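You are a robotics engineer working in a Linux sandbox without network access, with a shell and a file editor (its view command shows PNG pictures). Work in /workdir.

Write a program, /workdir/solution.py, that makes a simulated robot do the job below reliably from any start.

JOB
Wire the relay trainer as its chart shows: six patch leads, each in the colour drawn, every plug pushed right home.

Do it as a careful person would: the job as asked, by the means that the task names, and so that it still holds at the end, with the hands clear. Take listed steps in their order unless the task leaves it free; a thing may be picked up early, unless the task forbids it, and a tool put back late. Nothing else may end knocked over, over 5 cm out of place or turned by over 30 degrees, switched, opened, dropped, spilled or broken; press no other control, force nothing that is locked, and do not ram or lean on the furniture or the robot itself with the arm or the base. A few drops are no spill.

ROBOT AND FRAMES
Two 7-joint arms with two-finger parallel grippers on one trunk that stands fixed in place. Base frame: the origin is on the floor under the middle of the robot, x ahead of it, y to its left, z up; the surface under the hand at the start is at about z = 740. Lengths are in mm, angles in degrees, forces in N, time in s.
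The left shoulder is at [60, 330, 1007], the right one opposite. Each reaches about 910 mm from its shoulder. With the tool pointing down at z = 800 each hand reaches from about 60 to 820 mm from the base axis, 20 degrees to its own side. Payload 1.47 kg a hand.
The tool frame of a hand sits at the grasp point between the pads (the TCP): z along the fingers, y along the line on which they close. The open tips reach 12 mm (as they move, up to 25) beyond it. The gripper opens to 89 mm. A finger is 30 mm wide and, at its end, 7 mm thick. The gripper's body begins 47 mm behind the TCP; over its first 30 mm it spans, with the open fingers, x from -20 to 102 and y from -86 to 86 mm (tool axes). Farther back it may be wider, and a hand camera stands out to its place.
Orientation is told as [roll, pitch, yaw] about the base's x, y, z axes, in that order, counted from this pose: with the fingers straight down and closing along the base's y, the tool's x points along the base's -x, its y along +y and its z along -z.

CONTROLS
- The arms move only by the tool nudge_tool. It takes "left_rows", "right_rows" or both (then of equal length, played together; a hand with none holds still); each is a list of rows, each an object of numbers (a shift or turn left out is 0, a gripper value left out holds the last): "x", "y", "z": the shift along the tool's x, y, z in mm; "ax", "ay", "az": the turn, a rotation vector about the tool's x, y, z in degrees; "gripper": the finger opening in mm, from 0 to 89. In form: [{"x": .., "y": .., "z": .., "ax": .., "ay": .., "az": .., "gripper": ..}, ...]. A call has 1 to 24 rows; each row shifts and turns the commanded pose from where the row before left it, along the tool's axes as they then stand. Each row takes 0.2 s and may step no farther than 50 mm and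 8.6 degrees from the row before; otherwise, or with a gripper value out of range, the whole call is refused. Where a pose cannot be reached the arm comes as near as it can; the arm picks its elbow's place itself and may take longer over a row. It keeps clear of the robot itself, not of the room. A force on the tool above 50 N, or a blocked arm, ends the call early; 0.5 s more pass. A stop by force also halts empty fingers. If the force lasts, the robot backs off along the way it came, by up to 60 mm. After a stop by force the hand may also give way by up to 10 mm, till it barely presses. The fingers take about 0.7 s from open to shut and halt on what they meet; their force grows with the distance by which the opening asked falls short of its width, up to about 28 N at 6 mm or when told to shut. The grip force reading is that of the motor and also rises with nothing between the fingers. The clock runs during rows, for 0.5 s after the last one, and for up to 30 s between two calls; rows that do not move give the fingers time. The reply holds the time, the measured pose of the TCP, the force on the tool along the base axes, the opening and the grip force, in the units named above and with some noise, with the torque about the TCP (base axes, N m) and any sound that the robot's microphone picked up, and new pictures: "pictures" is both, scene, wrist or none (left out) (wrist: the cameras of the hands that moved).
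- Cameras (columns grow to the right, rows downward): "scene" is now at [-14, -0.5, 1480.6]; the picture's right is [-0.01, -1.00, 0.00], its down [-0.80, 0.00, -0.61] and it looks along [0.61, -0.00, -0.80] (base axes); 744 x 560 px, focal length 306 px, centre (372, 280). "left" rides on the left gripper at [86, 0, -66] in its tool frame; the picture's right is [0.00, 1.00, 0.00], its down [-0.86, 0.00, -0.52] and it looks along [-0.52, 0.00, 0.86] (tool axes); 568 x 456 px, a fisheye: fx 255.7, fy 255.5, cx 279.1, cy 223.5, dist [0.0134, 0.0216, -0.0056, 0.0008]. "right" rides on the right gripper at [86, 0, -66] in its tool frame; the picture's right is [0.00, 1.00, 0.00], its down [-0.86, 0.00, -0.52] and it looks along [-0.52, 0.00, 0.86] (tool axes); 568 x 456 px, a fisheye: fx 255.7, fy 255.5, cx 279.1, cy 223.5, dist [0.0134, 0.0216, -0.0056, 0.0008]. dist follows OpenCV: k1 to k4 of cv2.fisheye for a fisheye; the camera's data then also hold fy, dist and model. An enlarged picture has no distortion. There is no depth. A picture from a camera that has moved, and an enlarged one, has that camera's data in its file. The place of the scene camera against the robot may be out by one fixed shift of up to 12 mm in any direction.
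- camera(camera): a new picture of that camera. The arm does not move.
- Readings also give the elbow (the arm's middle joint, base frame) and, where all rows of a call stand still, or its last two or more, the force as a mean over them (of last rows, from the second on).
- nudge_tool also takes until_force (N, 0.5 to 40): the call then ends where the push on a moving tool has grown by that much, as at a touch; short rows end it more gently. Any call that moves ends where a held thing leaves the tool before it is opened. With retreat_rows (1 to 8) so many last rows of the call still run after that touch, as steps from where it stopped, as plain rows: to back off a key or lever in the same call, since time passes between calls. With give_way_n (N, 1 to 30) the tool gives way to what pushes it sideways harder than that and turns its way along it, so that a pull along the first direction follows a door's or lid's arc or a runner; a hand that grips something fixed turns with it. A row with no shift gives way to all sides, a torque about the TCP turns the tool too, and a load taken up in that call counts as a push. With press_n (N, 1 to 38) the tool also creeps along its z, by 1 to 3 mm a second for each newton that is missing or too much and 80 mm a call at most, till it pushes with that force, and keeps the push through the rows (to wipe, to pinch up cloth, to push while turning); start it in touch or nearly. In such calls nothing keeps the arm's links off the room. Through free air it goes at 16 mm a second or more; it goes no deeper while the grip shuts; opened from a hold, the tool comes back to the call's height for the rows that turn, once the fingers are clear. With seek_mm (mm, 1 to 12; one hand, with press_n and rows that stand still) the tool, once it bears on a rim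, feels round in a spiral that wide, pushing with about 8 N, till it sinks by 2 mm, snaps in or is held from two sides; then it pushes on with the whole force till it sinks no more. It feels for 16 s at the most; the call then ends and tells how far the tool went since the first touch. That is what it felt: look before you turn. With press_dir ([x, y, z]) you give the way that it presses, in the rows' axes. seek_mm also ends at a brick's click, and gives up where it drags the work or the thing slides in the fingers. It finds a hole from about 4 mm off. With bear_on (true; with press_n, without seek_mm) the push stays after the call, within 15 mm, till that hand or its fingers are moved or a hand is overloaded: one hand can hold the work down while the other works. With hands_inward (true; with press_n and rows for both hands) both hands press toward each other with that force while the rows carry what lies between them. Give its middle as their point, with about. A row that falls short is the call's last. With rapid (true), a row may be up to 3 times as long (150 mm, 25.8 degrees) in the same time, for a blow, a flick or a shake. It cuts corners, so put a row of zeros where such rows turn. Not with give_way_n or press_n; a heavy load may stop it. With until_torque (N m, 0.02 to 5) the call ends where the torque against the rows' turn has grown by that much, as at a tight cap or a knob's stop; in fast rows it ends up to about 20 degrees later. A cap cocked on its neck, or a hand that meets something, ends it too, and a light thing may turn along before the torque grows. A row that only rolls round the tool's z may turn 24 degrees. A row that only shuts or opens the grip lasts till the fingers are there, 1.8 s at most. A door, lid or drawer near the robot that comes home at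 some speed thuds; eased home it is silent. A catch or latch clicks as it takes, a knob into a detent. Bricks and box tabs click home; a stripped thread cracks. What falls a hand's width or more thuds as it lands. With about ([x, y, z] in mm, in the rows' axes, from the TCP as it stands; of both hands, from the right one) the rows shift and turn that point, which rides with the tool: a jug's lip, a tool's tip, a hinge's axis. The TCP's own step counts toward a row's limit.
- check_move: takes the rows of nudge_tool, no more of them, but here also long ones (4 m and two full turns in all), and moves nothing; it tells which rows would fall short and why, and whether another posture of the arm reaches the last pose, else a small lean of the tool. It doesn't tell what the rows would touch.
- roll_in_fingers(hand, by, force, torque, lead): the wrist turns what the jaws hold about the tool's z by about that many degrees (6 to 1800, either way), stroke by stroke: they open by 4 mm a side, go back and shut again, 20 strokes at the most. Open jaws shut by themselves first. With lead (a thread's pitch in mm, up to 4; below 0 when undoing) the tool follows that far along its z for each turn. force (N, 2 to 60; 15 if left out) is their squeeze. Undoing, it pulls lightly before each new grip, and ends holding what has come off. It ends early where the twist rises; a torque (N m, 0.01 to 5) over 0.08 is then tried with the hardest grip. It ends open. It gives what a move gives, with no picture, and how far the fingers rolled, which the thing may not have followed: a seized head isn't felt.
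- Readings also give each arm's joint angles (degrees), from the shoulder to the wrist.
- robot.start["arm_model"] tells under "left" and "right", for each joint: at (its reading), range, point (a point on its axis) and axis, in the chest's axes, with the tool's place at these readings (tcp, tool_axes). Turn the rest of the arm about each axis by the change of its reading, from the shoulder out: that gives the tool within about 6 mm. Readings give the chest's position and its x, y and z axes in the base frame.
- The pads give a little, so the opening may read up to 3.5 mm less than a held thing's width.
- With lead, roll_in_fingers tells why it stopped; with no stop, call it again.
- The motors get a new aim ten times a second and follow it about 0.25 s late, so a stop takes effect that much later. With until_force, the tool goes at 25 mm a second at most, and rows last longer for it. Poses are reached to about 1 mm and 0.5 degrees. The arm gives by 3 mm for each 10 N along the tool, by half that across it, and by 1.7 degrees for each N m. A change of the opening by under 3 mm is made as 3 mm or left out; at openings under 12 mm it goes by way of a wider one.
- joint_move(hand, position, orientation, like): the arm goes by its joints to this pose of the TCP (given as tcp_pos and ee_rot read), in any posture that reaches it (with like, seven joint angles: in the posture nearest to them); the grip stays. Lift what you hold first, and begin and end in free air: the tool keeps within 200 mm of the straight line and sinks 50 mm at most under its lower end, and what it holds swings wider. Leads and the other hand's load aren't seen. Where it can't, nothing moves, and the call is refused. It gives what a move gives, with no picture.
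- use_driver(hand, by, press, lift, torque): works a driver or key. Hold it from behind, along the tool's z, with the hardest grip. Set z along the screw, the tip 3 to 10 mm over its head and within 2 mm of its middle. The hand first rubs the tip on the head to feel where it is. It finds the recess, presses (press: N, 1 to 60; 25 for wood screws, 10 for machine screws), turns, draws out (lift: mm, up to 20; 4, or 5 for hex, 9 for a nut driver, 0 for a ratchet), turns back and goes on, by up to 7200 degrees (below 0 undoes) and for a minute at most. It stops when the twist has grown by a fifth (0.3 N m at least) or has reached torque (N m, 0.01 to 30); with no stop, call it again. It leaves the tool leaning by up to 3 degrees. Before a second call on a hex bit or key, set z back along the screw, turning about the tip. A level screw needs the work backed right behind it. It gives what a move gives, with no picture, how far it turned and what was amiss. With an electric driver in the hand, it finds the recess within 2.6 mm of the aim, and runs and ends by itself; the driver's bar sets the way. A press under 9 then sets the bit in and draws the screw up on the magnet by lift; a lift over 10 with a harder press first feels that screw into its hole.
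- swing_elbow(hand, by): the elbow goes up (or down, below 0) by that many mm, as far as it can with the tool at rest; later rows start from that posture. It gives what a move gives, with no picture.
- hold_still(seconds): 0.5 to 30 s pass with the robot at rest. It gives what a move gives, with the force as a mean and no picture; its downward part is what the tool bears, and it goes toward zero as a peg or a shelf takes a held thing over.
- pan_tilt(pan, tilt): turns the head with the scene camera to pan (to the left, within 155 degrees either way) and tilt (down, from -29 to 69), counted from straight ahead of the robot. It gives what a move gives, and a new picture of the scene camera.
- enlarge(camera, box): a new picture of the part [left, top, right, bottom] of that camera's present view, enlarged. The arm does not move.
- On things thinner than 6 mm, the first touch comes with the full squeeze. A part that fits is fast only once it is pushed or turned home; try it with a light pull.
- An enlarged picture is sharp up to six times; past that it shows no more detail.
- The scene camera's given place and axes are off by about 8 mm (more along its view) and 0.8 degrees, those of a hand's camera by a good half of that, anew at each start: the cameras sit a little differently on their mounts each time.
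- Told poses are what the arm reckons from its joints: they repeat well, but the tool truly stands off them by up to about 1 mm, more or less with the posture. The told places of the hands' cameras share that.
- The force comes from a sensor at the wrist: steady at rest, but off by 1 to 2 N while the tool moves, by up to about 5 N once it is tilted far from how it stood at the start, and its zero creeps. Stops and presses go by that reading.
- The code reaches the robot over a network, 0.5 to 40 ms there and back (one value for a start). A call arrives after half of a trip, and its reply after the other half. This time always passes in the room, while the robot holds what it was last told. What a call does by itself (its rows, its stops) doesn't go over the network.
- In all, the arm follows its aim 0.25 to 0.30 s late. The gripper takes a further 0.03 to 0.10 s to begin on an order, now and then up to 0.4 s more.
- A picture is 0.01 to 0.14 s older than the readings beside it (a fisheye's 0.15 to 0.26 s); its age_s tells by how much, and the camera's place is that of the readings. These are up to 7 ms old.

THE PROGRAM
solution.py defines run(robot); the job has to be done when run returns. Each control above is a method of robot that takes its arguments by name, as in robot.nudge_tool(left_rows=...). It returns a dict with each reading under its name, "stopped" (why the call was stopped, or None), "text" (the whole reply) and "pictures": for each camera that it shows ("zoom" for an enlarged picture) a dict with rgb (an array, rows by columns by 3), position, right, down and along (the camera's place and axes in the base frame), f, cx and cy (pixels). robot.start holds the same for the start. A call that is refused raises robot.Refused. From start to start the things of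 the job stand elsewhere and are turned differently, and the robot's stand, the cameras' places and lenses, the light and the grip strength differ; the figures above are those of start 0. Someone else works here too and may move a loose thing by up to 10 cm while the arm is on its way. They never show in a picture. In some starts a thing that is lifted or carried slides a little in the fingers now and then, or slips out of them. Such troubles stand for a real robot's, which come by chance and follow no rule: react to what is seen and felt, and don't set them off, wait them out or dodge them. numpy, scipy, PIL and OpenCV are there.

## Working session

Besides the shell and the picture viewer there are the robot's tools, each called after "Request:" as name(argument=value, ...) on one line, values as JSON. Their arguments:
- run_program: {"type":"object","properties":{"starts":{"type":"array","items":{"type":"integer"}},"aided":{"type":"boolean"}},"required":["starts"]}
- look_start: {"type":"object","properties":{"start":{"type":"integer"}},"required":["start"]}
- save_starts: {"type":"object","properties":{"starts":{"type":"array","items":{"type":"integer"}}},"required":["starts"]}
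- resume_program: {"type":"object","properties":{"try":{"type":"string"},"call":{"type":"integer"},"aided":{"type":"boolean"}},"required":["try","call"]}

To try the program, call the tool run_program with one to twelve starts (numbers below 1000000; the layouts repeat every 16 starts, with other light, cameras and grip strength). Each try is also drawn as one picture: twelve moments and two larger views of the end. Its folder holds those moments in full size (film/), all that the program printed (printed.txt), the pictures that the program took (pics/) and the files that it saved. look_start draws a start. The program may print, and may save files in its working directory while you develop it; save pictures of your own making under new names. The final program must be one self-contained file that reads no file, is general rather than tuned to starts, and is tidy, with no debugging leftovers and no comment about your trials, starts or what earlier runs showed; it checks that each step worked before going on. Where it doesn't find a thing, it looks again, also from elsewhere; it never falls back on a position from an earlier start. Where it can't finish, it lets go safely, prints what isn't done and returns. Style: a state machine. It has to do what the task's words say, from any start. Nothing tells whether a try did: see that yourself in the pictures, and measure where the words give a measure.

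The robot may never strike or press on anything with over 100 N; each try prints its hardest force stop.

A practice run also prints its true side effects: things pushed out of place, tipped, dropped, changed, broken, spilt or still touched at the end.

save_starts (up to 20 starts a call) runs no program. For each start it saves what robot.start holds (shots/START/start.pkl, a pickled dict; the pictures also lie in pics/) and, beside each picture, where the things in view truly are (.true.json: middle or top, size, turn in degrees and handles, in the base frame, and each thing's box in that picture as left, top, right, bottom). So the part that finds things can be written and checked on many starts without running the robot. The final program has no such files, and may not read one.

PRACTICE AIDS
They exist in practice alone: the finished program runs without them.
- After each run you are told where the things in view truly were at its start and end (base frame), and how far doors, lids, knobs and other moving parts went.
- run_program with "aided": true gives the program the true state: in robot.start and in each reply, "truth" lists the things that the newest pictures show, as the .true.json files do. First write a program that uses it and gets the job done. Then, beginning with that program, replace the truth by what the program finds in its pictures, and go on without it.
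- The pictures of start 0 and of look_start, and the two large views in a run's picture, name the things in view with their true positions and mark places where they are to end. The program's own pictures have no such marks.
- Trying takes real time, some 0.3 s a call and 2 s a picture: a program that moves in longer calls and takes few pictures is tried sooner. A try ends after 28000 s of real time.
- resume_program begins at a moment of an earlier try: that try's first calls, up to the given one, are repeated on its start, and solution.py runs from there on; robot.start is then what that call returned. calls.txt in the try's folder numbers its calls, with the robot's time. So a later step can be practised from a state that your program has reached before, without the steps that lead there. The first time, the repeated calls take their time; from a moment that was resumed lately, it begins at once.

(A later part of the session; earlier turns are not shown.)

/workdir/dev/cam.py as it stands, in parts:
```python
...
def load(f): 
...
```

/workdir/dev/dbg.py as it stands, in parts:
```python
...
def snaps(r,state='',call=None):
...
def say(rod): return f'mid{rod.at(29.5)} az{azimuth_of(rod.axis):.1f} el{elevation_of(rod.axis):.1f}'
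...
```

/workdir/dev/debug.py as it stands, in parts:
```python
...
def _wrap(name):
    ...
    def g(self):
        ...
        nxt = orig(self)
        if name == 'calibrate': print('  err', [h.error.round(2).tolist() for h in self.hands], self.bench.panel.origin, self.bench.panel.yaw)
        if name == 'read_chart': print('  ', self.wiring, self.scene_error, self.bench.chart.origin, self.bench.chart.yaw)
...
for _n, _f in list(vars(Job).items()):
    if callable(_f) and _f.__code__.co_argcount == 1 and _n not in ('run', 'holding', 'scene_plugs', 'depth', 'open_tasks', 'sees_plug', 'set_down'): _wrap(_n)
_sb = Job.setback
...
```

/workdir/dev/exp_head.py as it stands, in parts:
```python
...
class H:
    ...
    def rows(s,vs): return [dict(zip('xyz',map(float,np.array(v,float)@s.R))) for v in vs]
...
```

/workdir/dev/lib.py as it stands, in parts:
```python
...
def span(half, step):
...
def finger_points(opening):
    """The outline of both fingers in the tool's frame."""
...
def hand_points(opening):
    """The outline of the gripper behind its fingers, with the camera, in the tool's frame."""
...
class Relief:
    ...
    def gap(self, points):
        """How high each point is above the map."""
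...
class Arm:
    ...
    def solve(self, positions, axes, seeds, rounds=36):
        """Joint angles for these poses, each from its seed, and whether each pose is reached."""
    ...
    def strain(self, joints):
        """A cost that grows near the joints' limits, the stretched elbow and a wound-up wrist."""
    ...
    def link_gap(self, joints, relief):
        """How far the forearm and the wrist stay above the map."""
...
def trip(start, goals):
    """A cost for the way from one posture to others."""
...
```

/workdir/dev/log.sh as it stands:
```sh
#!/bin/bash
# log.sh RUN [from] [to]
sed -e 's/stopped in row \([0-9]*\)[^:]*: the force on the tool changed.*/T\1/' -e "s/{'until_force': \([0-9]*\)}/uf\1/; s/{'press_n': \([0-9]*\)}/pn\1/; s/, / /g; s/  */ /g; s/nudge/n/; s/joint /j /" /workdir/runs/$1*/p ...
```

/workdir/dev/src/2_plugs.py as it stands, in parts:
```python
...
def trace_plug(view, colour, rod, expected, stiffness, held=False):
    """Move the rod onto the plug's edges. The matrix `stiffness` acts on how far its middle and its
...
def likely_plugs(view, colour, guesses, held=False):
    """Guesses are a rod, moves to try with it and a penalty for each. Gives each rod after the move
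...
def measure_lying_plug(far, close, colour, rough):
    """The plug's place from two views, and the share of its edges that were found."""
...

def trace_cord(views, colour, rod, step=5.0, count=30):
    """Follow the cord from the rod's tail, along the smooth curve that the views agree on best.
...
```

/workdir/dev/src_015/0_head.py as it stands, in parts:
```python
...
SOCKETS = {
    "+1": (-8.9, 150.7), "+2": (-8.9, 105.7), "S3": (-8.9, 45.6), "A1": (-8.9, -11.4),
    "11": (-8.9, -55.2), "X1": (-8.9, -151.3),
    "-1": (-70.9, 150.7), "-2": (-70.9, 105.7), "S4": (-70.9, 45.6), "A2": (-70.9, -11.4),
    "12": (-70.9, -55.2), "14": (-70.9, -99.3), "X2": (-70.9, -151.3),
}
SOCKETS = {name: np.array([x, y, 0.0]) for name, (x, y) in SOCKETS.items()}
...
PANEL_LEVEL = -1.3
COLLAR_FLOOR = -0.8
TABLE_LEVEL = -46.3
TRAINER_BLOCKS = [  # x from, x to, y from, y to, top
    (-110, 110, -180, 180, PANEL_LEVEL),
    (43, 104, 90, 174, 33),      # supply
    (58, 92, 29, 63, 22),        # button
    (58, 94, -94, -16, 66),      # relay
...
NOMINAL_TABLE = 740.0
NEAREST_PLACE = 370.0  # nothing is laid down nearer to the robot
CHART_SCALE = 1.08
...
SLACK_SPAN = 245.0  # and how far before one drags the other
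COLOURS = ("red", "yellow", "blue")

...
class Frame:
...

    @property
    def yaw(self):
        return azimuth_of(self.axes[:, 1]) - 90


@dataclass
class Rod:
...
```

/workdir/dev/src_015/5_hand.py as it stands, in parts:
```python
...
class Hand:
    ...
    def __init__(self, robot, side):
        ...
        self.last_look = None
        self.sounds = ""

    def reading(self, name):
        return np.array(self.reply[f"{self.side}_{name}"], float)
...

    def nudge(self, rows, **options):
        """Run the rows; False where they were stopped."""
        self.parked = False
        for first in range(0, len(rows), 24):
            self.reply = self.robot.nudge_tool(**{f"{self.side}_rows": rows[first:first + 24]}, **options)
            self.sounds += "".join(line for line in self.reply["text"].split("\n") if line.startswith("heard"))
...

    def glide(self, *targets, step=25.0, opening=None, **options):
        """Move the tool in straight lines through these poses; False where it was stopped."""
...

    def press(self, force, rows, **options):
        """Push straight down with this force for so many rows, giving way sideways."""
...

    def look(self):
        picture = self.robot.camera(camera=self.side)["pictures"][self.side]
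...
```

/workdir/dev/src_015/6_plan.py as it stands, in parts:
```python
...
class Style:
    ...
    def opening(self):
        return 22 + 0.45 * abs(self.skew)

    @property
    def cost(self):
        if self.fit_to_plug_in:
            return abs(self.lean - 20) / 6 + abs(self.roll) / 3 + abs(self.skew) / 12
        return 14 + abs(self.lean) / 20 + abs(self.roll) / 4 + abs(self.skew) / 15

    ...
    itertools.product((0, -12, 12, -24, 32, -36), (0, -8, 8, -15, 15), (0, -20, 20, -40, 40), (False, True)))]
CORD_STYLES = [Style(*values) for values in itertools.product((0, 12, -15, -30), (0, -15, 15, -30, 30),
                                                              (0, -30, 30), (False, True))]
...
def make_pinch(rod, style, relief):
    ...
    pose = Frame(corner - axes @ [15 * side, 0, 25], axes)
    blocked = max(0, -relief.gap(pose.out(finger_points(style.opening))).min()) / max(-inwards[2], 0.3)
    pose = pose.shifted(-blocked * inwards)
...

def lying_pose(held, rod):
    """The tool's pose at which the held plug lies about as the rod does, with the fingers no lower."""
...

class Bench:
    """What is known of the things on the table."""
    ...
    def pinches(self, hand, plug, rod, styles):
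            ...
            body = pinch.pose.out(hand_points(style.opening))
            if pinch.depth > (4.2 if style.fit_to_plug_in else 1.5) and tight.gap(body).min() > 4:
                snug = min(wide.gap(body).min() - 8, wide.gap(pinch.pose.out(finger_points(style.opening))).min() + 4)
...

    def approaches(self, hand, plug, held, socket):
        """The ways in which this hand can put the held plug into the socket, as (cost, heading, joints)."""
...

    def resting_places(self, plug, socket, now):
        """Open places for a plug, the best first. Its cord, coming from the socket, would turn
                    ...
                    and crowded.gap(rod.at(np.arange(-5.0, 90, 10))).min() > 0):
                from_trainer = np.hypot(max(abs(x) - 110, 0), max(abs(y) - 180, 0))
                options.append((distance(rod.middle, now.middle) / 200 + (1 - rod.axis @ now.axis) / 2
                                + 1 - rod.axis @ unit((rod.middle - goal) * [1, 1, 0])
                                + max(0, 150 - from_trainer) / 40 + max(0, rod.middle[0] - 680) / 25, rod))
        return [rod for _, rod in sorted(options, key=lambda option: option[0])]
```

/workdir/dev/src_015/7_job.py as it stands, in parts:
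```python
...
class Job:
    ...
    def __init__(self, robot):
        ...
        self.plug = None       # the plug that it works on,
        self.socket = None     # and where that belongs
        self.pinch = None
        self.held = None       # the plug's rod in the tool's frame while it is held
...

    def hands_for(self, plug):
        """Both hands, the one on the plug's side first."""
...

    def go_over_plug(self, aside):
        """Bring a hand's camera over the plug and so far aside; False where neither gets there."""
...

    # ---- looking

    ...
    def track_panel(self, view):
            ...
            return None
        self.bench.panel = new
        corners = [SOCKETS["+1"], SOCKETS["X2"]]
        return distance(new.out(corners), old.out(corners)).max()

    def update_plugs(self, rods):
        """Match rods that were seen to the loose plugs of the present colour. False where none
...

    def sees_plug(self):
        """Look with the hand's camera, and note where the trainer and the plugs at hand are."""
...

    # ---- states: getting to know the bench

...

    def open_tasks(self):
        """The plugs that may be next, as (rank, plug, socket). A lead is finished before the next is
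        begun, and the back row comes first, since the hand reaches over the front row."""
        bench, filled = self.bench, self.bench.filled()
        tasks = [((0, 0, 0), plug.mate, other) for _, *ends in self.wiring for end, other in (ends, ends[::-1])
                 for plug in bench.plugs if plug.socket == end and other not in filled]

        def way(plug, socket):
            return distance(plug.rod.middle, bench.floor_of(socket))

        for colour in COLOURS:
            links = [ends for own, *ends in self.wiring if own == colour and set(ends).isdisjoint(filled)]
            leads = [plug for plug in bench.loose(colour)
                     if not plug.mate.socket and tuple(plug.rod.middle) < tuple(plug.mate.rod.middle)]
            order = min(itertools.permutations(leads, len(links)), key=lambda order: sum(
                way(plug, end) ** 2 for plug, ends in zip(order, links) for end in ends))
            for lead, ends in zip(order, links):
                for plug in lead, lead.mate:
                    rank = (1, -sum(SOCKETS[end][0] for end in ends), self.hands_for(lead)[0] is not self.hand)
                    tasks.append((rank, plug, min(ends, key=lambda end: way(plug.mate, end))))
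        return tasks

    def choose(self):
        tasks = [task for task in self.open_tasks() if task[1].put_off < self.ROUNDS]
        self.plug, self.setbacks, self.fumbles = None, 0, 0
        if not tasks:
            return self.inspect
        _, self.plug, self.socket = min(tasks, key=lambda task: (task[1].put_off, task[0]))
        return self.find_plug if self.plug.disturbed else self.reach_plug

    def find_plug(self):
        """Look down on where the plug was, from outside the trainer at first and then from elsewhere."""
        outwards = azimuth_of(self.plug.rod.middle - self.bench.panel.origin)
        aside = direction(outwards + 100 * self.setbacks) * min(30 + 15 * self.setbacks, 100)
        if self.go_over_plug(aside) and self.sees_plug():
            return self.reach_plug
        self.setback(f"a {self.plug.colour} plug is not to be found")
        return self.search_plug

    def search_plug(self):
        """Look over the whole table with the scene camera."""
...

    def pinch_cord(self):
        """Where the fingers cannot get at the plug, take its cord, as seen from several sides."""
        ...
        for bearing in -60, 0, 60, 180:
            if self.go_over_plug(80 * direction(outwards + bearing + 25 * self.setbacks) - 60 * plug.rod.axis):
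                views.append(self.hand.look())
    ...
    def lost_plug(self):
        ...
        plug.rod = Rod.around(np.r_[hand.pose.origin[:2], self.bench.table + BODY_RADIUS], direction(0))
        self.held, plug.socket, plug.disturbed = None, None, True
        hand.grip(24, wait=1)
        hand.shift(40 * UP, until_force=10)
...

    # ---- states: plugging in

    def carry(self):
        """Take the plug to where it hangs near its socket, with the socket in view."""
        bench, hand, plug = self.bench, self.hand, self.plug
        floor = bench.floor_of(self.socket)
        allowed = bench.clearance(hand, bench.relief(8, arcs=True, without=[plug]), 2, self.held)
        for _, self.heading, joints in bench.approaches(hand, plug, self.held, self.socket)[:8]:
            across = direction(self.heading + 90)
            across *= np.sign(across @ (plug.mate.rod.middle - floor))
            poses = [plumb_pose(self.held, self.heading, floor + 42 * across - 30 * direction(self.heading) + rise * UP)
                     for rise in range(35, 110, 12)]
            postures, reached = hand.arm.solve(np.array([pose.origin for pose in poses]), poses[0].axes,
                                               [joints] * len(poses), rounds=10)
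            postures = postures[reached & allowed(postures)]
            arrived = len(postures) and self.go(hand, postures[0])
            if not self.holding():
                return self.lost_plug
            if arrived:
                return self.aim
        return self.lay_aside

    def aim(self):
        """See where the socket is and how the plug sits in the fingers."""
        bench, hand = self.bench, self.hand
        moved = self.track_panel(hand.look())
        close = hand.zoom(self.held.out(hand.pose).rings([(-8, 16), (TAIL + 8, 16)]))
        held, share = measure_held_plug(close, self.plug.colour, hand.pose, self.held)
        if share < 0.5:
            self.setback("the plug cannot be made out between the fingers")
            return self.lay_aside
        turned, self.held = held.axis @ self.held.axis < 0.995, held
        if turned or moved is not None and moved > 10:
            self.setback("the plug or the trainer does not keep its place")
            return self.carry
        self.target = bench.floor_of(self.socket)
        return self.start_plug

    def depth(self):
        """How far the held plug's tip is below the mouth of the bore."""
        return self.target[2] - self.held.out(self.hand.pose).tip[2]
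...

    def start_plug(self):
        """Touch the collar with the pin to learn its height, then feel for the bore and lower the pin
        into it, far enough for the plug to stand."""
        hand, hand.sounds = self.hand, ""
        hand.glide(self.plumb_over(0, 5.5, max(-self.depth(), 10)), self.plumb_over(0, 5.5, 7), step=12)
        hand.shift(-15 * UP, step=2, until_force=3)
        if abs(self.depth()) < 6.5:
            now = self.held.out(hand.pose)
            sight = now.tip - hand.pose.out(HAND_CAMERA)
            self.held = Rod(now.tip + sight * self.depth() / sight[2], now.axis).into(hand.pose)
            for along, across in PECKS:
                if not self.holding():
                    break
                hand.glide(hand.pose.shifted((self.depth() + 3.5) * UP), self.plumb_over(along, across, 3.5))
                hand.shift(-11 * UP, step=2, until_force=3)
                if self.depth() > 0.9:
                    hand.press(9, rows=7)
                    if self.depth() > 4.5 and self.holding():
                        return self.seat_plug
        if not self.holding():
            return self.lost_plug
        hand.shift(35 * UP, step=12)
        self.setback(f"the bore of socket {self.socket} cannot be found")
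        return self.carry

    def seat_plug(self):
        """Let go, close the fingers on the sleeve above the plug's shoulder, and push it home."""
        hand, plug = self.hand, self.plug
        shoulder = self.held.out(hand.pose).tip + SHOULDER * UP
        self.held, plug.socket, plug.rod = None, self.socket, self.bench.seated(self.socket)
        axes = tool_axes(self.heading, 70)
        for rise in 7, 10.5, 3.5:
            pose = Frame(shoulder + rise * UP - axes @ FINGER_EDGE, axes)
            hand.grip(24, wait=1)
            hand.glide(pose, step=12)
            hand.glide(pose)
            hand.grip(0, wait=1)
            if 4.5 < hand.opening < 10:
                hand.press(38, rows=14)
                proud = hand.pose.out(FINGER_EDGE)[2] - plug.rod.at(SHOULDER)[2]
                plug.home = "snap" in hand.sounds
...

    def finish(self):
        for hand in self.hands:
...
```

```bash
cd /workdir; dev/log.sh 015_start0 | grep -n -B27 -A22 "bore of socket 14" | cut -c1-130;  dev/log.sh 015_start0 | grep -B10 -A1 "a yellow plug cannot be picked up"
```

```text
289- #231 j r t339 [516.6 -114.7 864.3] F[1.2 0.0 0.2] w13.3 [45 29 2 146 47 -61 -4] 0 
290-> aim 
291- measure_held_plug mid[-5.4 1.2 26.5] az180 el22 share 0.64
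292- held [-32.7 1.2 37.6] [-0.926 0.0 0.377] now mid[ 538.1 -115.2 847.9] az-177 el-86 target [568.3 -73.2 785.8]
293- truth [541.0 -113.0 847.0] 6 est-truth [-2.9 -2.2 0.9]
294-> start_plug 
295- #234 n r t343 [544.9 -67.3 837.2] F[0.9 -0.1 -0.1] w13.3 d-5.6 
296- #235 n r t345 [545.4 -66.9 830.6] F[1.1 -0.4 1.0] w13.3 d-0.3 uf3 T7
297- #236 n r t346 [545.2 -73.7 834.2] F[1.2 0.0 -0.1] w13.3 d-3.6 
298- #237 n r t347 [545.2 -73.3 830.6] F[1.1 -0.1 0.9] w13.3 d-0.0 uf3 T5
299- #238 n r t348 [543.3 -73.3 833.8] F[1.2 -0.3 0.0] w13.3 d-3.2 
300- #239 n r t350 [543.5 -72.9 830.5] F[1.2 0.0 0.7] w13.3 d0.1 uf3 T4
301- #240 n r t350 [548.2 -72.7 834.2] F[0.8 -0.3 -0.1] w13.3 d-3.7 
302- #241 n r t352 [548.1 -72.5 830.6] F[1.0 -0.3 1.1] w12.9 d-0.0 uf3 T5
303- #242 n r t353 [543.7 -70.9 833.5] F[1.2 -0.2 0.5] w12.9 d-3.0 
304- #243 n r t354 [544.2 -70.4 830.4] F[1.3 -0.1 0.6] w12.9 d0.2 uf3 T4
305- #244 n r t355 [547.3 -74.8 834.1] F[1.3 -0.3 -0.2] w12.9 d-3.6 
306- #245 n r t357 [547.1 -75.0 830.5] F[1.0 -0.2 0.9] w12.9 d0.1 uf3 T5
307- #246 n r t358 [546.1 -70.6 834.2] F[1.1 -0.3 0.2] w12.9 d-3.6 
308- #247 n r t359 [547.2 -70.2 830.3] F[1.5 -0.2 0.8] w12.9 d0.2 uf3 T5
309- #248 n r t360 [543.9 -75.0 834.4] F[1.2 -0.4 0.3] w12.9 d-3.9 
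310- #249 n r t362 [544.0 -74.9 830.3] F[0.8 -0.3 0.7] w12.9 d0.3 uf3 T5
311- #250 n r t362 [540.8 -73.0 834.2] F[0.9 -0.1 0.3] w12.9 d-3.6 
312- #251 n r t364 [540.9 -73.2 830.3] F[1.1 0.0 0.5] w12.9 d0.2 uf3 T4
313- #252 n r t365 [550.7 -72.7 834.1] F[1.0 -0.3 0.2] w12.9 d-3.6 
314- #253 n r t366 [550.5 -72.8 830.6] F[1.5 0.2 0.7] w12.9 d-0.1 uf3 T5
315- #254 n r t367 [550.5 -72.3 864.8] F[1.2 -0.1 0.4] w12.9 d-34.3 
316: !! setback 2 the bore of socket 14 cannot be found
317-> carry 
318- #255 j r t368 [516.2 -115.5 865.5] F[0.9 -0.1 0.2] w12.9 [46 32 1 146 46 -67 -2] 0 
319-> aim 
320- measure_held_plug mid[-5.6 0.5 26.5] az-180 el20 share 0.64
321- held [-33.3 0.4 36.6] [-0.94 -0.005 0.341] now mid[ 538.7 -115.4 850.4] az170 el-88 target [567.5 -75.6 785.8]
322- truth [541.0 -115.0 851.0] 3 est-truth [-2.3 -0.4 -0.6]
323-> start_plug 
324- #258 n r t372 [544.3 -69.9 836.6] F[1.1 -0.1 0.6] w12.9 d-6.2 
325- #259 n r t373 [544.5 -70.0 829.5] F[1.3 -0.4 0.6] w12.9 d0.1 uf3 T6
326- #260 n r t374 [544.1 -76.2 832.8] F[0.8 -0.2 0.1] w12.9 d-3.3 
327- #261 n r t376 [544.1 -75.8 828.3] F[1.3 -0.3 0.5] w12.9 d1.2 uf3 T5
328- #262 n r t378 [545.1 -75.6 823.4] F[0.5 -0.2 8.5] w12.9 d6.1 pn9 
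329-> seat_plug 
330- #263 n r t379 [545.1 -75.6 823.3] F[1.1 -0.1 0.7] w23.8 
331- #264 n r t381 [558.2 -76.5 848.5] F[1.1 -0.1 0.4] w23.8 
332- #265 n r t381 [559.1 -75.7 854.0] F[0.9 -0.2 0.2] w23.8 
333- #266 n r t383 [559.1 -75.9 854.0] F[1.0 -0.4 0.1] w5.5 
334- #267 n r t386 [558.6 -75.3 835.9] F[-1.9 -0.1 37.7] w5.9 pn38 ['heard: snap'] 
335- proud -0.1 home True
336- #268 n r t388 [557.9 -75.8 836.2] F[2.4 1.3 3.9] w5.9 pn2 
337- #269 n r t389 [557.3 -76.1 834.7] F[1.0 -0.2 0.5] w24.2 
338- #270 n r t391 [520.7 -78.0 903.5] F[0.8 -0.1 0.5] w24.2 
 Style(lean=20 roll=0 skew=-15 flip=False) depth 6.5 over 0
 truth [679.0 239.0 747.0] 90 est-truth [-0.5 1.8 -0.2]
> pinch_plug ('yellow' 'A1' 'mid[678.5 240.8 746.8] az10 el-0')
 #311 n l t454 [667.5 239.3 787.8] F[0.6 0.4 -0.1] w28.9 
 measure_lying_plug mid[680.1 240.2 746.8] az9 el0 share 0.93
 #313 n l t455 [669.3 239.2 810.0] F[0.5 0.4 -0.1] w28.9 
 #314 n l t457 [669.5 239.0 790.4] F[0.2 0.5 -0.1] w28.9 uf3 
 #315 n l t459 [669.5 238.9 790.5] F[0.2 0.4 -0.1] w0.0 
 #316 n l t460 [669.5 238.9 790.5] F[0.1 0.5 -0.1] w28.9 
 #317 n l t461 [668.2 239.7 877.0] F[0.2 0.9 -0.4] w28.9 
 !! setback 0 a yellow plug cannot be picked up
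 truth [679.0 239.0 747.0] 90 est-truth [ 1.1 1.2 -0.2]
```

```bash
cd /workdir/dev; python3 - <<'EOF'
def sub(p, old, new, count=1):
    s=open(p).read()
    assert s.count(old)>=1, (p, old)
    open(p,'w').write(s.replace(old,new,count))
def between(p, a, b, new):
    s=open(p).read(); i=s.index(a); j=s.index(b,i) if b else len(s)
    open(p,'w').write(s[:i]+new+s[j:])

# ---- head
sub('src/0_head.py','''COLOURS = (''','''HANG_HEIGHT = 445.0  # of the tool over the table, for a lead to hang free,
HANG_AHEAD = 50.0    # and how far to the camera's side it then hangs
COLOURS = (''')
sub('src/0_head.py','''NEAREST_PLACE = 370.0  # nothing is laid down nearer to the robot''','''NEAREST_PLACE = 370.0  # no plug is laid down nearer to the robot''')

# ---- hand
between('src/5_hand.py','        self.sounds = ""\n\n    def reading','    def reading','''        self.bias = np.zeros(3)  # where the bores were felt, against where they were seen
        self.sounds = ""

    def move(self, control, **arguments):
        """Call a control that moves this hand; False where it was stopped."""
        self.parked = False
        self.reply = control(**arguments)
        self.sounds += "".join(line for line in self.reply["text"].split("\\n") if line.startswith("heard"))
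        return not self.reply["stopped"]

''')
between('src/5_hand.py','    def nudge','    def glide','''    def nudge(self, rows, **options):
        return all(self.move(self.robot.nudge_tool, **{f"{self.side}_rows": rows[first:first + 24]}, **options)
                   for first in range(0, len(rows), 24))

''')
between('src/5_hand.py','    def press','    def look','''    def press(self, force, rows=6, rock=0.0):
        """Push straight down with this force for so many rows, giving way sideways or else rocking
        to all sides by so many mm."""
        axes = self.pose.axes
        ways = [direction(90 * row) * rock for row in range(rows - 1)]
        steps = np.diff([np.zeros(3), *ways, np.zeros(3)], axis=0) @ axes
        return self.nudge([dict(zip("xyz", map(float, step))) for step in steps], press_n=force,
                          press_dir=(-UP @ axes).tolist(), **({} if rock else {"give_way_n": 1}))

    def travel(self, route):
        """Go through these postures by the joints, or by rows along the same way where that is
        refused. False where it was stopped."""
        for joints in route:
            pose = self.arm.pose(joints)
            angles = Rotation.from_matrix(pose.axes @ TOOL_DOWN).as_euler("xyz", degrees=True)
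            try:
                free = self.move(self.robot.joint_move, hand=self.side, position=pose.origin.tolist(),
                                 orientation=angles.tolist(), like=joints.tolist())
            except self.robot.Refused:
                free = self.glide(*map(self.arm.pose, np.linspace(self.joints, joints, 9)[1:]))
            if not free or distance(self.pose.origin, pose.origin) > 20:
                return False
        return True

''')

# ---- plugs
sub('src/2_plugs.py','def trace_cord(','''def measure_standing_plug(view, colour, seated):
    """How far the plug in a socket stands proud, and the share of its edges that were found."""
    moves = lattice([0], span(1.5, 0.5), np.arange(-3, 12, 0.5))
    guess = likely_plugs(view, colour, [(seated, moves, 0)], held=False)[0]
    rod, share = trace_plug(view, colour, guess, guess, np.diag([30, 0.3, 0.03, 300, 300, 0]))
    return (rod.tip - seated.tip)[2], share


def trace_cord(''')
sub('src/2_plugs.py','[(seated, moves, 0)], held=False)','[(seated, moves, 0)])')

# ---- plan
sub('src/6_plan.py','''        return 22 + 0.45 * abs(self.skew)
''','''        return 22 + 0.45 * abs(self.skew)

    @property
    def sweep(self):
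        """The fingers' outline as they close."""
        return np.concatenate([finger_points(opening) for opening in np.linspace(13, self.opening, 3)])
''')
sub('src/6_plan.py','''    @property
    def ready(self):''','''    @property
    def deep_enough(self):
        return self.depth > (4.2 if self.style.fit_to_plug_in else 1.5)

    @property
    def ready(self):''')
sub('src/6_plan.py','''-relief.gap(pose.out(finger_points(style.opening))).min()) / max''','''-relief.gap(pose.out(style.sweep)).min()) / max''')
sub('src/6_plan.py','''if pinch.depth > (4.2 if style.fit_to_plug_in else 1.5) and tight''','''if pinch.deep_enough and tight''')
sub('src/6_plan.py','''CORD_STYLES = [''','''USUAL_HOLD = Rod(np.array([-31.5, 0, 35]), direction(180, 20))
CORD_STYLES = [''')
sub('src/6_plan.py','''def lying_pose(''','''def seating_pose(heading, shoulder):
    """The tool's pose at which the fingers' lower edge is there."""
    axes = tool_axes(heading, 70)
    return Frame(shoulder - axes @ FINGER_EDGE, axes)


def lying_pose(''')
between('src/6_plan.py','    def approaches','    def resting_places','''    def approaches(self, hand, plug, held, socket, trailing=None):
        """The ways in which this hand can put the held plug into the socket, as (cost, heading, joints).
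        The hand had better not lie over a cord that is `trailing` from there to a place."""
        tight, wide = (self.relief(margin, arcs=margin > 5, without=[plug]) for margin in (2, 6))
        points = np.concatenate([hand_points(24), finger_points(24) + [3, 0, 0]])
        options = []
        for heading in self.panel.yaw + np.arange(-60, 61, 10):
            pose = plumb_pose(held, heading, self.seated(socket).tip + 2 * UP)
            if tight.gap(pose.out(points)).min() > 0:
                cost = abs(heading - self.panel.yaw) / 30 + min(100 * np.mean(wide.gap(pose.out(points)) < 0), 3)
                if trailing is not None:
                    cost += under_the_hand(heading, trailing - pose.origin)
                options.append((cost, heading, pose))
        if not options:
            return []
        joints, index = hand.arm.postures([pose for *_, pose in options], hand.joints)
        if not len(index):
            return []
        good = hand.arm.link_gap(joints, wide) > 5
        costs = hand.arm.strain(joints) + trip(hand.joints, joints)
        return sorted(((options[i][0] + cost, options[i][1], posture)
                       for i, cost, posture in zip(index[good], costs[good], joints[good])),
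                      key=lambda option: option[0])

    def lookouts(self, point, aside):
        """Poses from which the hand camera, `aside` of a point, has it in the free half of its picture."""
        poses = []
        for height, side in itertools.product((250, 310), range(0, 360, 45)):
            axes = tool_axes(side, 17 - np.degrees(np.arctan(aside @ direction(side) / height)))
            poses.append(Frame(np.r_[(point + aside)[:2], self.table + height] - axes @ HAND_CAMERA, axes))
        return poses

    def room_round(self, point):
        """How far a point is from the trainer's walls."""
        return np.linalg.norm(np.maximum(np.abs(self.panel.into(point)[:2]) - [110, 180], 0))

    def landings(self, plug, socket, heading):
        """Places in front of the trainer for the mate of a plug that goes into the socket, as (cost, rod)."""
        floor = self.floor_of(socket)
        others = [other.rod.at(np.arange(0.0, 230, 20)) for other in self.loose() if other not in (plug, plug.mate)]
        options = []
        for reach, bearing in lattice(range(200, 301, 20), range(100, 261, 10)):
            way = direction(self.panel.yaw + bearing)
            rod = Rod(np.r_[(floor + reach * way)[:2], self.table + BODY_RADIUS], way)
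            room = min([self.room_round(rod.middle)] + [distance(points, rod.middle).min() for points in others])
            cost = (max(120 - room, 0) / 15 + max(NEAREST_PLACE - rod.middle[0], 0) / 8 + abs(reach - 260) / 100
                    + under_the_hand(heading, way) + max(abs(bearing - 180) - 50, 0) / 30)
            options.append((cost, rod))
        return options

    def hoist_way(self, start, goal):
        """Where a lead that is lifted at `start` should hang on its way round the trainer to the goal.
        For each point of the way there are choices, the best first."""
        x, y, _ = self.panel.into(start)
        if x < -170:
            way = [[[min(x, -200), y, 0]]]
        else:
            y = np.sign(y) * np.clip(abs(y), 290, 380)
            way = [[[along, y, 0] for along in np.arange(min(x, 100), -200, -60)], [[-190, np.sign(y) * 270, 0]]]
        return [self.panel.out(choices) for choices in way] + [[goal]]

    def hanging_poses(self, places, camera_sides):
        """Poses of the tool at which the held lead hangs free over one of the places."""
        return [Frame(np.r_[(place - HANG_AHEAD * direction(side))[:2], self.table + HANG_HEIGHT], tool_axes(side, 15))
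                for place in places for side in camera_sides]

''')
sub('src/6_plan.py','''class Bench:''','''def under_the_hand(heading, way):
    """A cost for a cord that leaves a socket this way while the fingers point to that azimuth."""
    return max(45 - abs((azimuth_of(way) - heading) % 360 - 180), 0) / 12


class Bench:''')
sub('src/6_plan.py','''                from_trainer = np.hypot(max(abs(x) - 110, 0), max(abs(y) - 180, 0))
''','')
sub('src/6_plan.py','''+ max(0, 150 - from_trainer) / 40 + max(0, rod.middle[0] - 680) / 25, rod))''','''+ max(0, 150 - self.room_round(rod.middle)) / 40
                                + max(0, rod.middle[0] - 680) / 25, rod))''')

# ---- job
J='src/7_job.py'
between(J,'    def go_over_plug','    # ---- looking','''    def go_over(self, point, aside):
        """Bring a hand's camera over a point and so far aside, or failing that nearer to the robot.
        False where neither hand gets there."""
        for back, hand in itertools.product((0, 90, 180), self.hands_for(point)):
            poses = self.bench.lookouts(point, aside - back * unit(point * [1, 1, 0]))
            if len(hand.arm.postures(poses, hand.joints)[0]):
                self.take_turn(hand)
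                if self.go_to(hand, *poses):
                    return True
        return False

''')
between(J,'    def hands_for','    def go_over','''    def hands_for(self, point):
        """Both hands, the one on the point's side first."""
        y = point[1] - self.bench.panel.origin[1] / 2
        return sorted(self.hands, key=lambda hand: -hand.sign * y - 120 * (hand is self.hand))

''')
sub(J,'''        self.bench.panel = new
''','''        self.bench.panel = new
        for plug in self.bench.plugs:
            if plug.socket:
                plug.rod = self.bench.seated(plug.socket)
''')
between(J,'    def sees_plug','    # ---- states: getting to know','''    def sees_plug(self, place):
        """Look with the hand's camera, and note where the trainer and the plugs round the place are."""
        view = self.hand.look()
        self.track_panel(view)
        return self.update_plugs(self.bench.sight_plugs(view, self.plug.colour, place, (260, 260)))

''')
between(J,'    def open_tasks','    def pinch_cord','''    def open_tasks(self):
        """The plugs that may be next, as (rank, plug, sockets that it may go into). A lead is finished
        before the next is begun, and the back row comes first, since the hand reaches over the front row."""
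        bench, filled = self.bench, self.bench.filled()
        tasks = [((0, 0, 0), plug.mate, [other]) for _, *ends in self.wiring for end, other in (ends, ends[::-1])
                 for plug in bench.plugs if plug.socket == end and other not in filled]
        for colour in COLOURS:
            links = [ends for own, *ends in self.wiring if own == colour and set(ends).isdisjoint(filled)]
            leads = [plug for plug in bench.loose(colour)
                     if not plug.mate.socket and tuple(plug.rod.middle) < tuple(plug.mate.rod.middle)]
            order = min(itertools.permutations(leads, len(links)), key=lambda order: sum(
                distance(plug.rod.middle, bench.floor_of(end)) ** 2 for plug, ends in zip(order, links) for end in ends))
            for lead, ends in zip(order, links):
                rank = (1, -sum(SOCKETS[end][0] for end in ends), self.hands_for(lead.rod.middle)[0] is not self.hand)
                tasks += [(rank, lead, ends), (rank, lead.mate, ends)]
        return tasks

    def choose(self):
        tasks = [task for task in self.open_tasks() if task[1].put_off < self.ROUNDS]
        self.plug, self.setbacks, self.fumbles = None, 0, 0
        if not tasks or any("pop" in hand.sounds for hand in self.hands):
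            return self.inspect
        _, self.plug, self.sockets = min(tasks, key=lambda task: (task[1].put_off, task[0]))
        self.socket = self.sockets[0]
        return self.find_plug if self.plug.disturbed else self.reach_plug

    def find_plug(self):
        """Look down on where the plug was, from outside the trainer at first and then from elsewhere."""
        place = self.plug.rod.middle
        outwards = azimuth_of(place - self.bench.panel.origin)
        aside = direction(outwards + 100 * self.setbacks) * min(30 + 15 * self.setbacks, 100)
        if self.go_over(place, aside) and self.sees_plug(place):
            return self.reach_plug
        self.setback(f"a {self.plug.colour} plug is not to be found")
        return self.search_plug

    def search_plug(self):
        """Look over the whole table with the scene camera, and then all round the trainer with the hands'."""
        for hand in self.hands:
            self.park(hand)
        found, _ = self.scene_plugs()
        if self.setbacks % 2 and self.update_plugs(found[self.plug.colour]):
            return self.find_plug
        places = self.bench.panel.out(lattice((-200, 0, 190), (-260, 0, 260), [TABLE_LEVEL]))
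        for place in sorted(places, key=lambda place: distance(place, self.plug.rod.middle)):
            if self.go_over(place, 40 * direction(70 * self.setbacks)) and self.sees_plug(place):
                return self.reach_plug
        return self.find_plug

    def hover_over(self, ways):
        """Bring a hand over the best pinch that it can get to, with a view to the socket.
        `ways` lists the pinches for a hand."""
        options = []
        for hand in self.hands:
            onwards = min([15] + [way[0] for socket in self.sockets
                                  for way in self.bench.approaches(hand, self.plug, USUAL_HOLD, socket)[:1]])
            options += [(cost + onwards, hand, pinch, joints) for cost, pinch, joints in ways(hand)[:8]]
        for _, hand, pinch, joints in sorted(options, key=lambda option: option[0]):
            self.take_turn(hand)
            if self.go(hand, joints):
                self.pinch = pinch
                return True
        return False

    def reach_plug(self):
        """Bring a hand over the plug, and see from there that it lies where it was thought to."""
        plug, expected = self.plug, self.plug.rod
        if self.fumbles >= 3 or not self.hover_over(lambda hand: self.bench.pinches(hand, plug, expected, STYLES)):
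            return self.pinch_cord
        if not self.sees_plug(expected.middle):
            self.setback(f"a {plug.colour} plug is not to be found")
            return self.find_plug
        if distance(plug.rod.middle, expected.middle) > 12 or plug.rod.axis @ expected.axis < 0.98:
            self.setback(f"a {plug.colour} plug does not lie still")
            return self.reach_plug
        return self.pinch_plug

    def pinch_plug(self):
        """Measure the plug from close by and pick it up."""
        hand, plug, style = self.hand, self.plug, self.pinch.style
        far, relief, again = hand.last_look[0], self.bench.relief(1.5, without=[plug]), self.find_plug
        ready = make_pinch(plug.rod, style, relief).ready
        if hand.glide(ready.shifted(25 * UP), ready, step=18, opening=style.opening):
            close = hand.zoom(plug.rod.rings([(-15, 25), (TAIL + 15, 25)]))
            rod, share = measure_lying_plug(far, close, plug.colour, plug.rod)
            if share > 0.5:
                plug.rod, pinch = rod, make_pinch(rod, style, relief)
                if not pinch.deep_enough:
                    again = self.reach_plug
                elif self.pick_up(pinch):
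                    return self.lay_aside if not style.fit_to_plug_in else self.carry if plug.mate.socket else self.hoist
        hand.glide(self.pinch.hover)
        self.fumbles += 1
        self.setback(f"a {plug.colour} plug cannot be picked up")
        return again

''')
sub(J,'''            if self.go_over_plug(80 * direction(outwards + bearing + 25 * self.setbacks) - 60 * plug.rod.axis):''',
'''            if self.go_over(plug.rod.at(90), 80 * direction(outwards + bearing + 25 * self.setbacks)):''')
sub(J,'''        self.socket = None     # and where that belongs
''','''        self.sockets = []      # the sockets that this may go into,
        self.socket = None     # and the one chosen
''')
sub(J,'''        self.held, plug.socket, plug.disturbed = None, None, True
''','''        if not plug.mate.socket and hand.pose.origin[2] > self.bench.table + HANG_HEIGHT / 2:
            plug.mate.rod = plug.rod
        self.held = None
''')
between(J,'    # ---- states: plugging in','    def aim','''    # ---- states: plugging in

    def hoist(self):
        """Lift the lead until it hangs free, and take it round to the open table in front of the trainer.
        Its other end lands there on the way to the socket, and is not dragged against the trainer."""
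        bench, hand, plug = self.bench, self.hand, self.plug
        options = [(cost + more - SOCKETS[socket][0] / 60, socket, heading, landing) for socket in self.sockets
                   for cost, heading, _ in bench.approaches(hand, plug, self.held, socket)[:6]
                   for more, landing in bench.landings(plug, socket, heading)]
        if not options:
            self.socket = min(self.sockets, key=lambda socket: distance(plug.rod.middle, bench.floor_of(socket)))
            return self.lay_aside
        _, self.socket, heading, landing = min(options, key=lambda option: option[0])
        facing = heading + 35 * np.sign(landing.axis @ direction(heading + 90))
        for places in bench.hoist_way(plug.rod.at(TAIL), landing.tip):
            sides = [facing] if distance(places[0], landing.tip) < 1 else facing + np.array([0, -40, 40, -80, 80])
            self.go_to(hand, *bench.hanging_poses(places, sides))
            if not self.holding():
                return self.lost_plug
        plug.mate.rod = landing
        return self.carry

    def carry(self):
        """Take the plug to where it hangs near its socket, with the socket in view."""
        bench, hand, plug = self.bench, self.hand, self.plug
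        floor, mate = bench.floor_of(self.socket), plug.mate.rod.middle
        allowed = bench.clearance(hand, bench.relief(8, arcs=True, without=[plug]), 2, self.held)
        for _, self.heading, joints in bench.approaches(hand, plug, self.held, self.socket, trailing=mate)[:8]:
            across = direction(self.heading + 90)
            across *= np.sign(across @ (mate - floor))
            poses = [plumb_pose(self.held, self.heading, floor + 42 * across - 30 * direction(self.heading) + rise * UP)
                     for rise in range(35, 110, 12)]
            postures, reached = hand.arm.solve(np.array([pose.origin for pose in poses]), poses[0].axes,
                                               [joints] * len(poses), rounds=10)
            postures = postures[reached & allowed(postures)]
            arrived = len(postures) and self.go(hand, postures[0])
            if not self.holding():
                return self.lost_plug
            if arrived:
                return self.aim
        return self.lay_aside

''')
sub(J,'''        self.target = bench.floor_of(self.socket)
''','''        self.target = bench.floor_of(self.socket) + hand.bias
''')
between(J,'    def start_plug','    def finish','''    def start_plug(self):
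        """Touch the panel with the pin to learn its height, then feel for the bore and lower the pin
        into it, far enough for the plug to stand."""
        hand = self.hand
        hand.glide(self.plumb_over(-15, 0, max(-self.depth(), 10)), self.plumb_over(-15, 0, 8), step=12)
        hand.shift(-17 * UP, step=2, until_force=3)
        miss = self.depth() + PANEL_LEVEL - COLLAR_FLOOR
        if abs(miss) < 7.5:
            now = self.held.out(hand.pose)
            sight = now.tip - hand.pose.out(HAND_CAMERA)
            self.held = Rod(now.tip + sight * miss / sight[2], now.axis).into(hand.pose)
            for along, across in PECKS:
                if not self.holding():
                    break
                hand.glide(hand.pose.shifted((self.depth() + 3.5) * UP), self.plumb_over(along, across, 3.5), step=10)
                hand.shift(-11 * UP, step=2, until_force=3)
                if self.depth() > 0.9 and self.sinks():
                    hand.bias += 0.6 * (self.held.out(hand.pose).tip - self.target) * [1, 1, 0]
                    return self.seat_plug
        if not self.holding():
            return self.lost_plug
        hand.shift(35 * UP, step=12)
        self.setback(f"the bore of socket {self.socket} cannot be found")
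        return self.carry

    def sinks(self):
        """Press the held plug in, as far as the pinch bears it. False where the pin is not in the bore."""
        self.hand.press(9, rows=7)
        if 3.5 < self.depth() < 9.5:
            self.hand.press(15, rows=7)
        if 3.5 < self.depth() < 8.5:
            self.hand.press(15, rows=10, rock=1.5)
        return self.depth() > 6 and self.holding()

    def seat_plug(self):
        """Let go, close the fingers on the sleeve above the plug's shoulder, and push it home."""
        hand, plug = self.hand, self.plug
        plug.socket, plug.rod = self.socket, self.bench.seated(self.socket)
        shoulder = self.held.out(hand.pose).tip + SHOULDER * UP if self.held else plug.rod.at(SHOULDER - 4)
        self.held = None
        for rise in 7, 10.5, 3.5:
            pose = seating_pose(self.heading, shoulder + rise * UP)
            hand.grip(24, wait=1)
            hand.glide(pose, step=12)
            hand.glide(pose)
            hand.grip(0, wait=1)
            if 4.5 < hand.opening < 10:
                plug.home = self.push_home()
                hand.press(2)
                break
        hand.grip(24, wait=1)
        lifted = hand.pose.shifted(10 * UP)
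        back = lifted.shifted(-90 * lifted.axes[:, 2])
        hand.glide(lifted, back, back.shifted(40 * UP), step=15)
        return self.choose

    def push_home(self):
        """Push harder by steps until the plug snaps in. False where it neither does nor is home already."""
        hand, heard = self.hand, len(self.hand.sounds)
        for force, rock in (10, 0), (20, 0), (29, 0), (38, 0), (20, 1.5), (30, 0), (38, 0):
            hand.press(force, rows=10 if rock else 6, rock=rock)
            if "snap" in hand.sounds[heard:]:
                return True
        return -4 < hand.pose.out(FINGER_EDGE)[2] - self.plug.rod.at(SHOULDER)[2] < 2.2

    # ---- states: checking

    def inspect(self):
        """Look at all plugs that are in their sockets, and turn to any that may not be home."""
        for hand in self.hands:
            self.park(hand)
        view = self.scene(self.bench.block(TRAINER_BLOCKS[0]) + 20 * UP)
        self.track_panel(view)
        for plug in self.bench.plugs:
            if plug.socket:
                print("   standing", plug.socket, plug.home, np.round(measure_standing_plug(view, plug.colour, plug.rod), 2).tolist())
        popped = any("pop" in hand.sounds for hand in self.hands)
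        for hand in self.hands:
            hand.sounds = ""
        return self.choose if popped else None

    # ---- the end

''')
EOF
cat >> debug.py <<'EOF'
_goto = Job.go_to
def _go_to(self, hand, *poses):
    r = _goto(self, hand, *poses)
    if self.robot.state == 'hoist':
        print('   hang', r, hand.pose.origin, self.socket); self.scene()
    return r
Job.go_to = _go_to
EOF
sed -i "s/'sees_plug', 'set_down')/'sinks', 'push_home', 'set_down')/; s/\[:90\]/[:130]/" debug.py
sed -i "s/        if name == 'calibrate': print/        if name == 'hoist': print('   landing', _say(self.plug.mate.rod))\n        if name == 'seat_plug': print('   home', self.socket, self.plug.home, 'bias', self.hand.bias)\n        if name == 'calibrate': print/" debug.py
sed -i 's/proud|/home .* False|standing|/' brief.sh
./build.sh debug.py; cat > e9.py <<'EOF'
from dbg import *
# offline check of the hoist plan on recorded first-plug picks
class FakeRobot:
    def __init__(s,start): s.start=start
st=pickle.load(open('/workdir/shots/0/start.pkl','rb'))
for r in ('015_start0','015_start1','015_start5'):
    s=next(snaps(r,'reach_plug')); b=s.bench; print(r,b.panel.origin,b.panel.yaw)
    hands={n:Hand(FakeRobot(st),n) for n in ('left','right')}
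    for col,side,ends in (('red',1,('+1','S3')),('red',-1,('+2','11')),('yellow',-1,('X1','14')),('yellow',1,('S4','A1')),('blue',1,('-1','A2')),('blue',-1,('-2','X2'))):
        ps=[p for p in b.loose(col) if b.panel.into(p.rod.middle)[1]*side>0]; plug=min(ps,key=lambda p:p.rod.middle[0]); hand=hands['left' if side>0 else 'right']
        t=time.time()
        options = [(cost + more - SOCKETS[socket][0] / 60, socket, heading, landing,cost,more) for socket in ends
                   for cost, heading, _ in b.approaches(hand, plug, USUAL_HOLD, socket)[:6]
                   for more, landing in b.landings(plug, socket, heading)]
        c,socket,heading,landing,c1,c2=min(options,key=lambda o:o[0])
        facing = heading + 35 * np.sign(landing.axis @ direction(heading + 90))
        print(' ',col,side,socket,f'head {heading:.0f} costs {c1:.1f} {c2:.1f}',say(landing),'room',round(b.room_round(landing.middle)),round(time.time()-t,1))
        for places in b.hoist_way(plug.rod.at(TAIL), landing.tip):
            sides = [facing] if distance(places[0], landing.tip) < 1 else facing + np.array([0, -40, 40, -80, 80])
            poses=b.hanging_poses(places,sides); j,i=hand.arm.postures(poses,hand.joints)
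            k=np.argmin(hand.arm.strain(j)+i/16) if len(j) else None
            print('      ',len(j),None if k is None else (poses[i[k]].origin,j[k].round()))
        plug.socket=socket; plug.mate.socket=[e for e in ends if e!=socket][0]
EOF
python3 e9.py
```

```text
1898 lib.py
015_start0 [636.08  26.12 786.57] 1.557050991200427
  red 1 +1 head 2 costs 1.7 0.0 mid[470.19 349.   746.77] az131.6 el0.0 room 153 0.2
       16 (array([ 376.26,  193.61, 1185.27]), array([ 25., -33.,   2., 115.,  -5.,  84.,  23.]))
       4 (array([ 410.45,  341.3 , 1185.27]), array([  1., -31.,   3., 113.,  -8.,  86.,  40.]))
  red -1 11 head 22 costs 2.0 0.4 mid[390.84  99.53 746.77] az151.6 el0.0 room 131 0.2
       63 (array([ 586.66, -302.7 , 1185.27]), array([  1.,   1.,  -0.,  84.,   4.,  80., -16.]))
       18 (array([ 405.56, -263.19, 1185.27]), array([ 11., -33.,  -0., 115.,   1.,  83.,  -6.]))
       5 (array([ 337.34,   71.86, 1185.27]), array([55., -7., -0., 94.,  0., 79., -1.]))
  yellow -1 X1 head 22 costs 2.0 0.4 mid[393.45   3.47 746.77] az151.6 el0.0 room 131 0.1
       62 (array([ 636.02, -276.94, 1185.27]), array([  4.,  12.,   0.,  70.,   3.,  83., -13.]))
       18 (array([ 405.56, -263.19, 1185.27]), array([ 11., -33.,  -0., 115.,   1.,  83.,  -6.]))
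       5 (array([ 339.96,  -24.2 , 1185.27]), array([ 47., -21.,  -0., 106.,   3.,  80., -11.]))
  yellow 1 A1 head -18 costs 2.2 0.6 mid[394.52 -77.56 746.77] az-158.4 el0.0 room 132 0.1
       48 (array([ 550.11,  326.83, 1185.27]), array([ -1.,  -7.,  -0.,  93.,   4.,  79., -15.]))
       18 (array([ 390.19,  302.48, 1185.27]), array([  4., -36.,  -1., 117.,   2.,  84., -10.]))
       5 (array([ 337.3 ,  -48.24, 1185.27]), array([ 54., -11.,   0.,  97.,  -0.,  79.,   0.]))
  blue 1 -1 head 2 costs 1.8 0.0 mid[408.21 347.32 746.77] az131.6 el0.0 room 181 0.1
       68 (array([ 613.08,  319.96, 1185.27]), array([ 1.,  6., -0., 78.,  1., 81., -3.]))
       16 (array([ 388.91,  293.86, 1185.27]), array([  6., -37.,   0., 117.,  -1.,  84.,   3.]))
       4 (array([ 348.48,  339.61, 1185.27]), array([ -1., -42.,   4., 119.,  -7.,  90.,  38.]))
  blue -1 X2 head 2 costs 1.7 0.0 mid[ 426.01 -307.59  746.77] az-128.4 el0.0 room 182 0.1
       16 (array([ 393.46, -241.73, 1185.27]), array([ 15., -34.,   1., 116.,  -2.,  83.,   9.]))
       4 (array([ 365.95, -303.14, 1185.27]), array([  7., -38.,   4., 117.,  -8.,  90.,  43.]))
015_start1 [588.65 -75.57 786.56] 1.2212377264718839
  red 1 +1 head 1 costs 1.9 0.0 mid[424.65 248.28 746.76] az131.2 el0.0 room 153 0.2
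       46 (array([ 470.53,  216.34, 1185.26]), array([ 17., -19.,   1., 105.,  -3.,  80.,  14.]))
       16 (array([ 343.05,  193.62, 1185.26]), array([ 27., -39.,   2., 118.,  -5.,  87.,  25.]))
       2 (array([ 364.87,  240.93, 1185.26]), array([ 27., -33.,  -0., 114., -13.,  93.,  62.]))
  red -1 +2 head 21 costs 2.2 0.2 mid[412.43 218.34 746.76] az131.2 el0.0 room 130 0.2
       63 (array([ 565.61, -379.07, 1185.26]), array([ -8.,  -2.,  -0.,  88.,   6.,  81., -25.]))
       18 (array([ 356.44, -363.52, 1185.26]), array([ -7., -41.,  -3., 120.,   5.,  88., -25.]))
       5 (array([ 365.19,  198.97, 1185.26]), array([60., 21., -0., 58., -1., 86.,  4.]))
  yellow -1 X1 head -9 costs 2.1 1.3 mid[ 368.11 -310.46  746.76] az-158.8 el0.0 room 124 0.2
       71 (array([ 645.39, -382.32, 1185.26]), array([-5., 14.,  0., 68.,  0., 83., -1.]))
       16 (array([ 354.56, -346.26, 1185.26]), array([ -3., -43.,   0., 121.,  -0.,  87.,   1.]))
       2 (array([ 304.51, -286.54, 1185.26]), array([ 24., -45.,   0., 120., -14.,  99.,  65.]))
  yellow 1 A1 head -19 costs 2.5 0.9 mid[ 365.78 -217.    746.76] az-148.8 el0.0 room 114 0.1
       81 (array([ 582.91,  227.32, 1185.26]), array([11.,  2., -0., 84.,  1., 80., -3.]))
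       18 (array([ 344.38,  202.23, 1185.26]), array([ 25., -40.,   1., 119.,  -2.,  86.,  12.]))
       5 (array([ 311.  , -191.96, 1185.26]), array([66., 12.,  0., 70., -3., 83., 12.]))
  blue 1 -1 head 1 costs 2.0 0.2 mid[375.84 231.92 746.76] az131.2 el0.0 room 161 0.1
       70 (array([ 632.56,  219.79, 1185.26]), array([12., 13., -0., 69., -2., 83.,  8.]))
       16 (array([ 343.05,  193.62, 1185.26]), array([ 27., -39.,   2., 118.,  -5.,  87.,  25.]))
       2 (array([ 316.07,  224.56, 1185.26]), array([ 35., -39.,   0., 117., -14.,  97.,  69.]))
  blue -1 -2 head 21 costs 2.3 0.2 mid[376.8  186.93 746.76] az131.2 el0.0 room 128 0.1
       36 (array([ 447.85, -381.58, 1185.26]), array([-10., -24.,  -1., 109.,   6.,  82., -27.]))
       18 (array([ 356.44, -363.52, 1185.26]), array([ -7., -41.,  -3., 120.,   5.,  88., -25.]))
       5 (array([ 329.56,  167.56, 1185.26]), array([62.,  9., -0., 75., -2., 82.,  6.]))
015_start5 [ 668.89 -140.65  786.03] 6.621826418303385
  red 1 +1 head 7 costs 2.1 0.0 mid[475.13 166.32 746.23] az136.6 el0.0 room 153 0.2
       39 (array([ 519.49,  143.62, 1184.73]), array([25., -5.,  0., 90., -7., 81., 27.]))
       13 (array([ 409.82,  136.68, 1184.73]), array([ 28., -24.,  -1., 109.,   3.,  80., -11.]))
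       2 (array([ 416.32,  153.38, 1184.73]), array([ 35., -16.,   1.,  99., -14.,  93.,  76.]))
  red -1 +2 head 27 costs 1.9 0.2 mid[465.79 135.36 746.23] az136.6 el0.0 room 130 0.2
       48 (array([ 642.84, -429.43, 1184.73]), array([-9., 15., -0., 66., -3., 84., 10.]))
       15 (array([ 463.84, -415.  , 1184.73]), array([-11., -22.,   0., 107.,  -2.,  80.,   8.]))
       5 (array([ 420.58,  111.63, 1184.73]), array([ 49.,  10.,   0.,  73.,   3.,  82., -12.]))
  yellow -1 14 head 7 costs 1.4 0.2 mid[427.84 -75.42 746.23] az136.6 el0.0 room 121 0.2
       44 (array([ 633.83, -444.02, 1184.73]), array([-13.,  14.,   0.,  68.,   4.,  84., -14.]))
       18 (array([ 461.31, -432.18, 1184.73]), array([-16., -21.,  -1., 106.,   4.,  80., -18.]))
       5 (array([ 369.02,  -88.37, 1184.73]), array([ 38., -25.,  -0., 110.,   1.,  80.,  -4.]))
  yellow 1 A1 head -23 costs 2.9 0.2 mid[ 437.42 -265.25  746.23] az-153.4 el0.0 room 132 0.1
       61 (array([ 614.57,  183.64, 1184.73]), array([14., 11.,  0., 72.,  1., 82., -4.]))
       18 (array([ 401.57,  121.4 , 1184.73]), array([ 33., -24.,   1., 109.,  -4.,  81.,  15.]))
       0 None
  blue 1 -1 head 7 costs 2.2 0.0 mid[413.55 159.18 746.23] az136.6 el0.0 room 181 0.1
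       44 (array([ 625.2 ,  150.61, 1184.73]), array([20., 17., -0., 64., -5., 85., 21.]))
       13 (array([ 409.82,  136.68, 1184.73]), array([ 28., -24.,  -1., 109.,   3.,  80., -11.]))
       2 (array([ 354.73,  146.23, 1184.73]), array([ 41., -24.,   1., 106., -15.,  96.,  82.]))
  blue -1 X2 head 7 costs 1.4 0.0 mid[ 489.1  -491.6   746.23] az-123.4 el0.0 room 182 0.1
       32 (array([ 533.95, -431.92, 1184.73]), array([-10.,  -8.,   0.,  94.,  -5.,  80.,  19.]))
       16 (array([ 467.3 , -407.  , 1184.73]), array([ -9., -21.,   1., 106.,  -5.,  81.,  21.]))
       4 (array([ 428.88, -492.47, 1184.73]), array([-23., -23.,   0., 108.,  -1.,  80.,   5.]))
```

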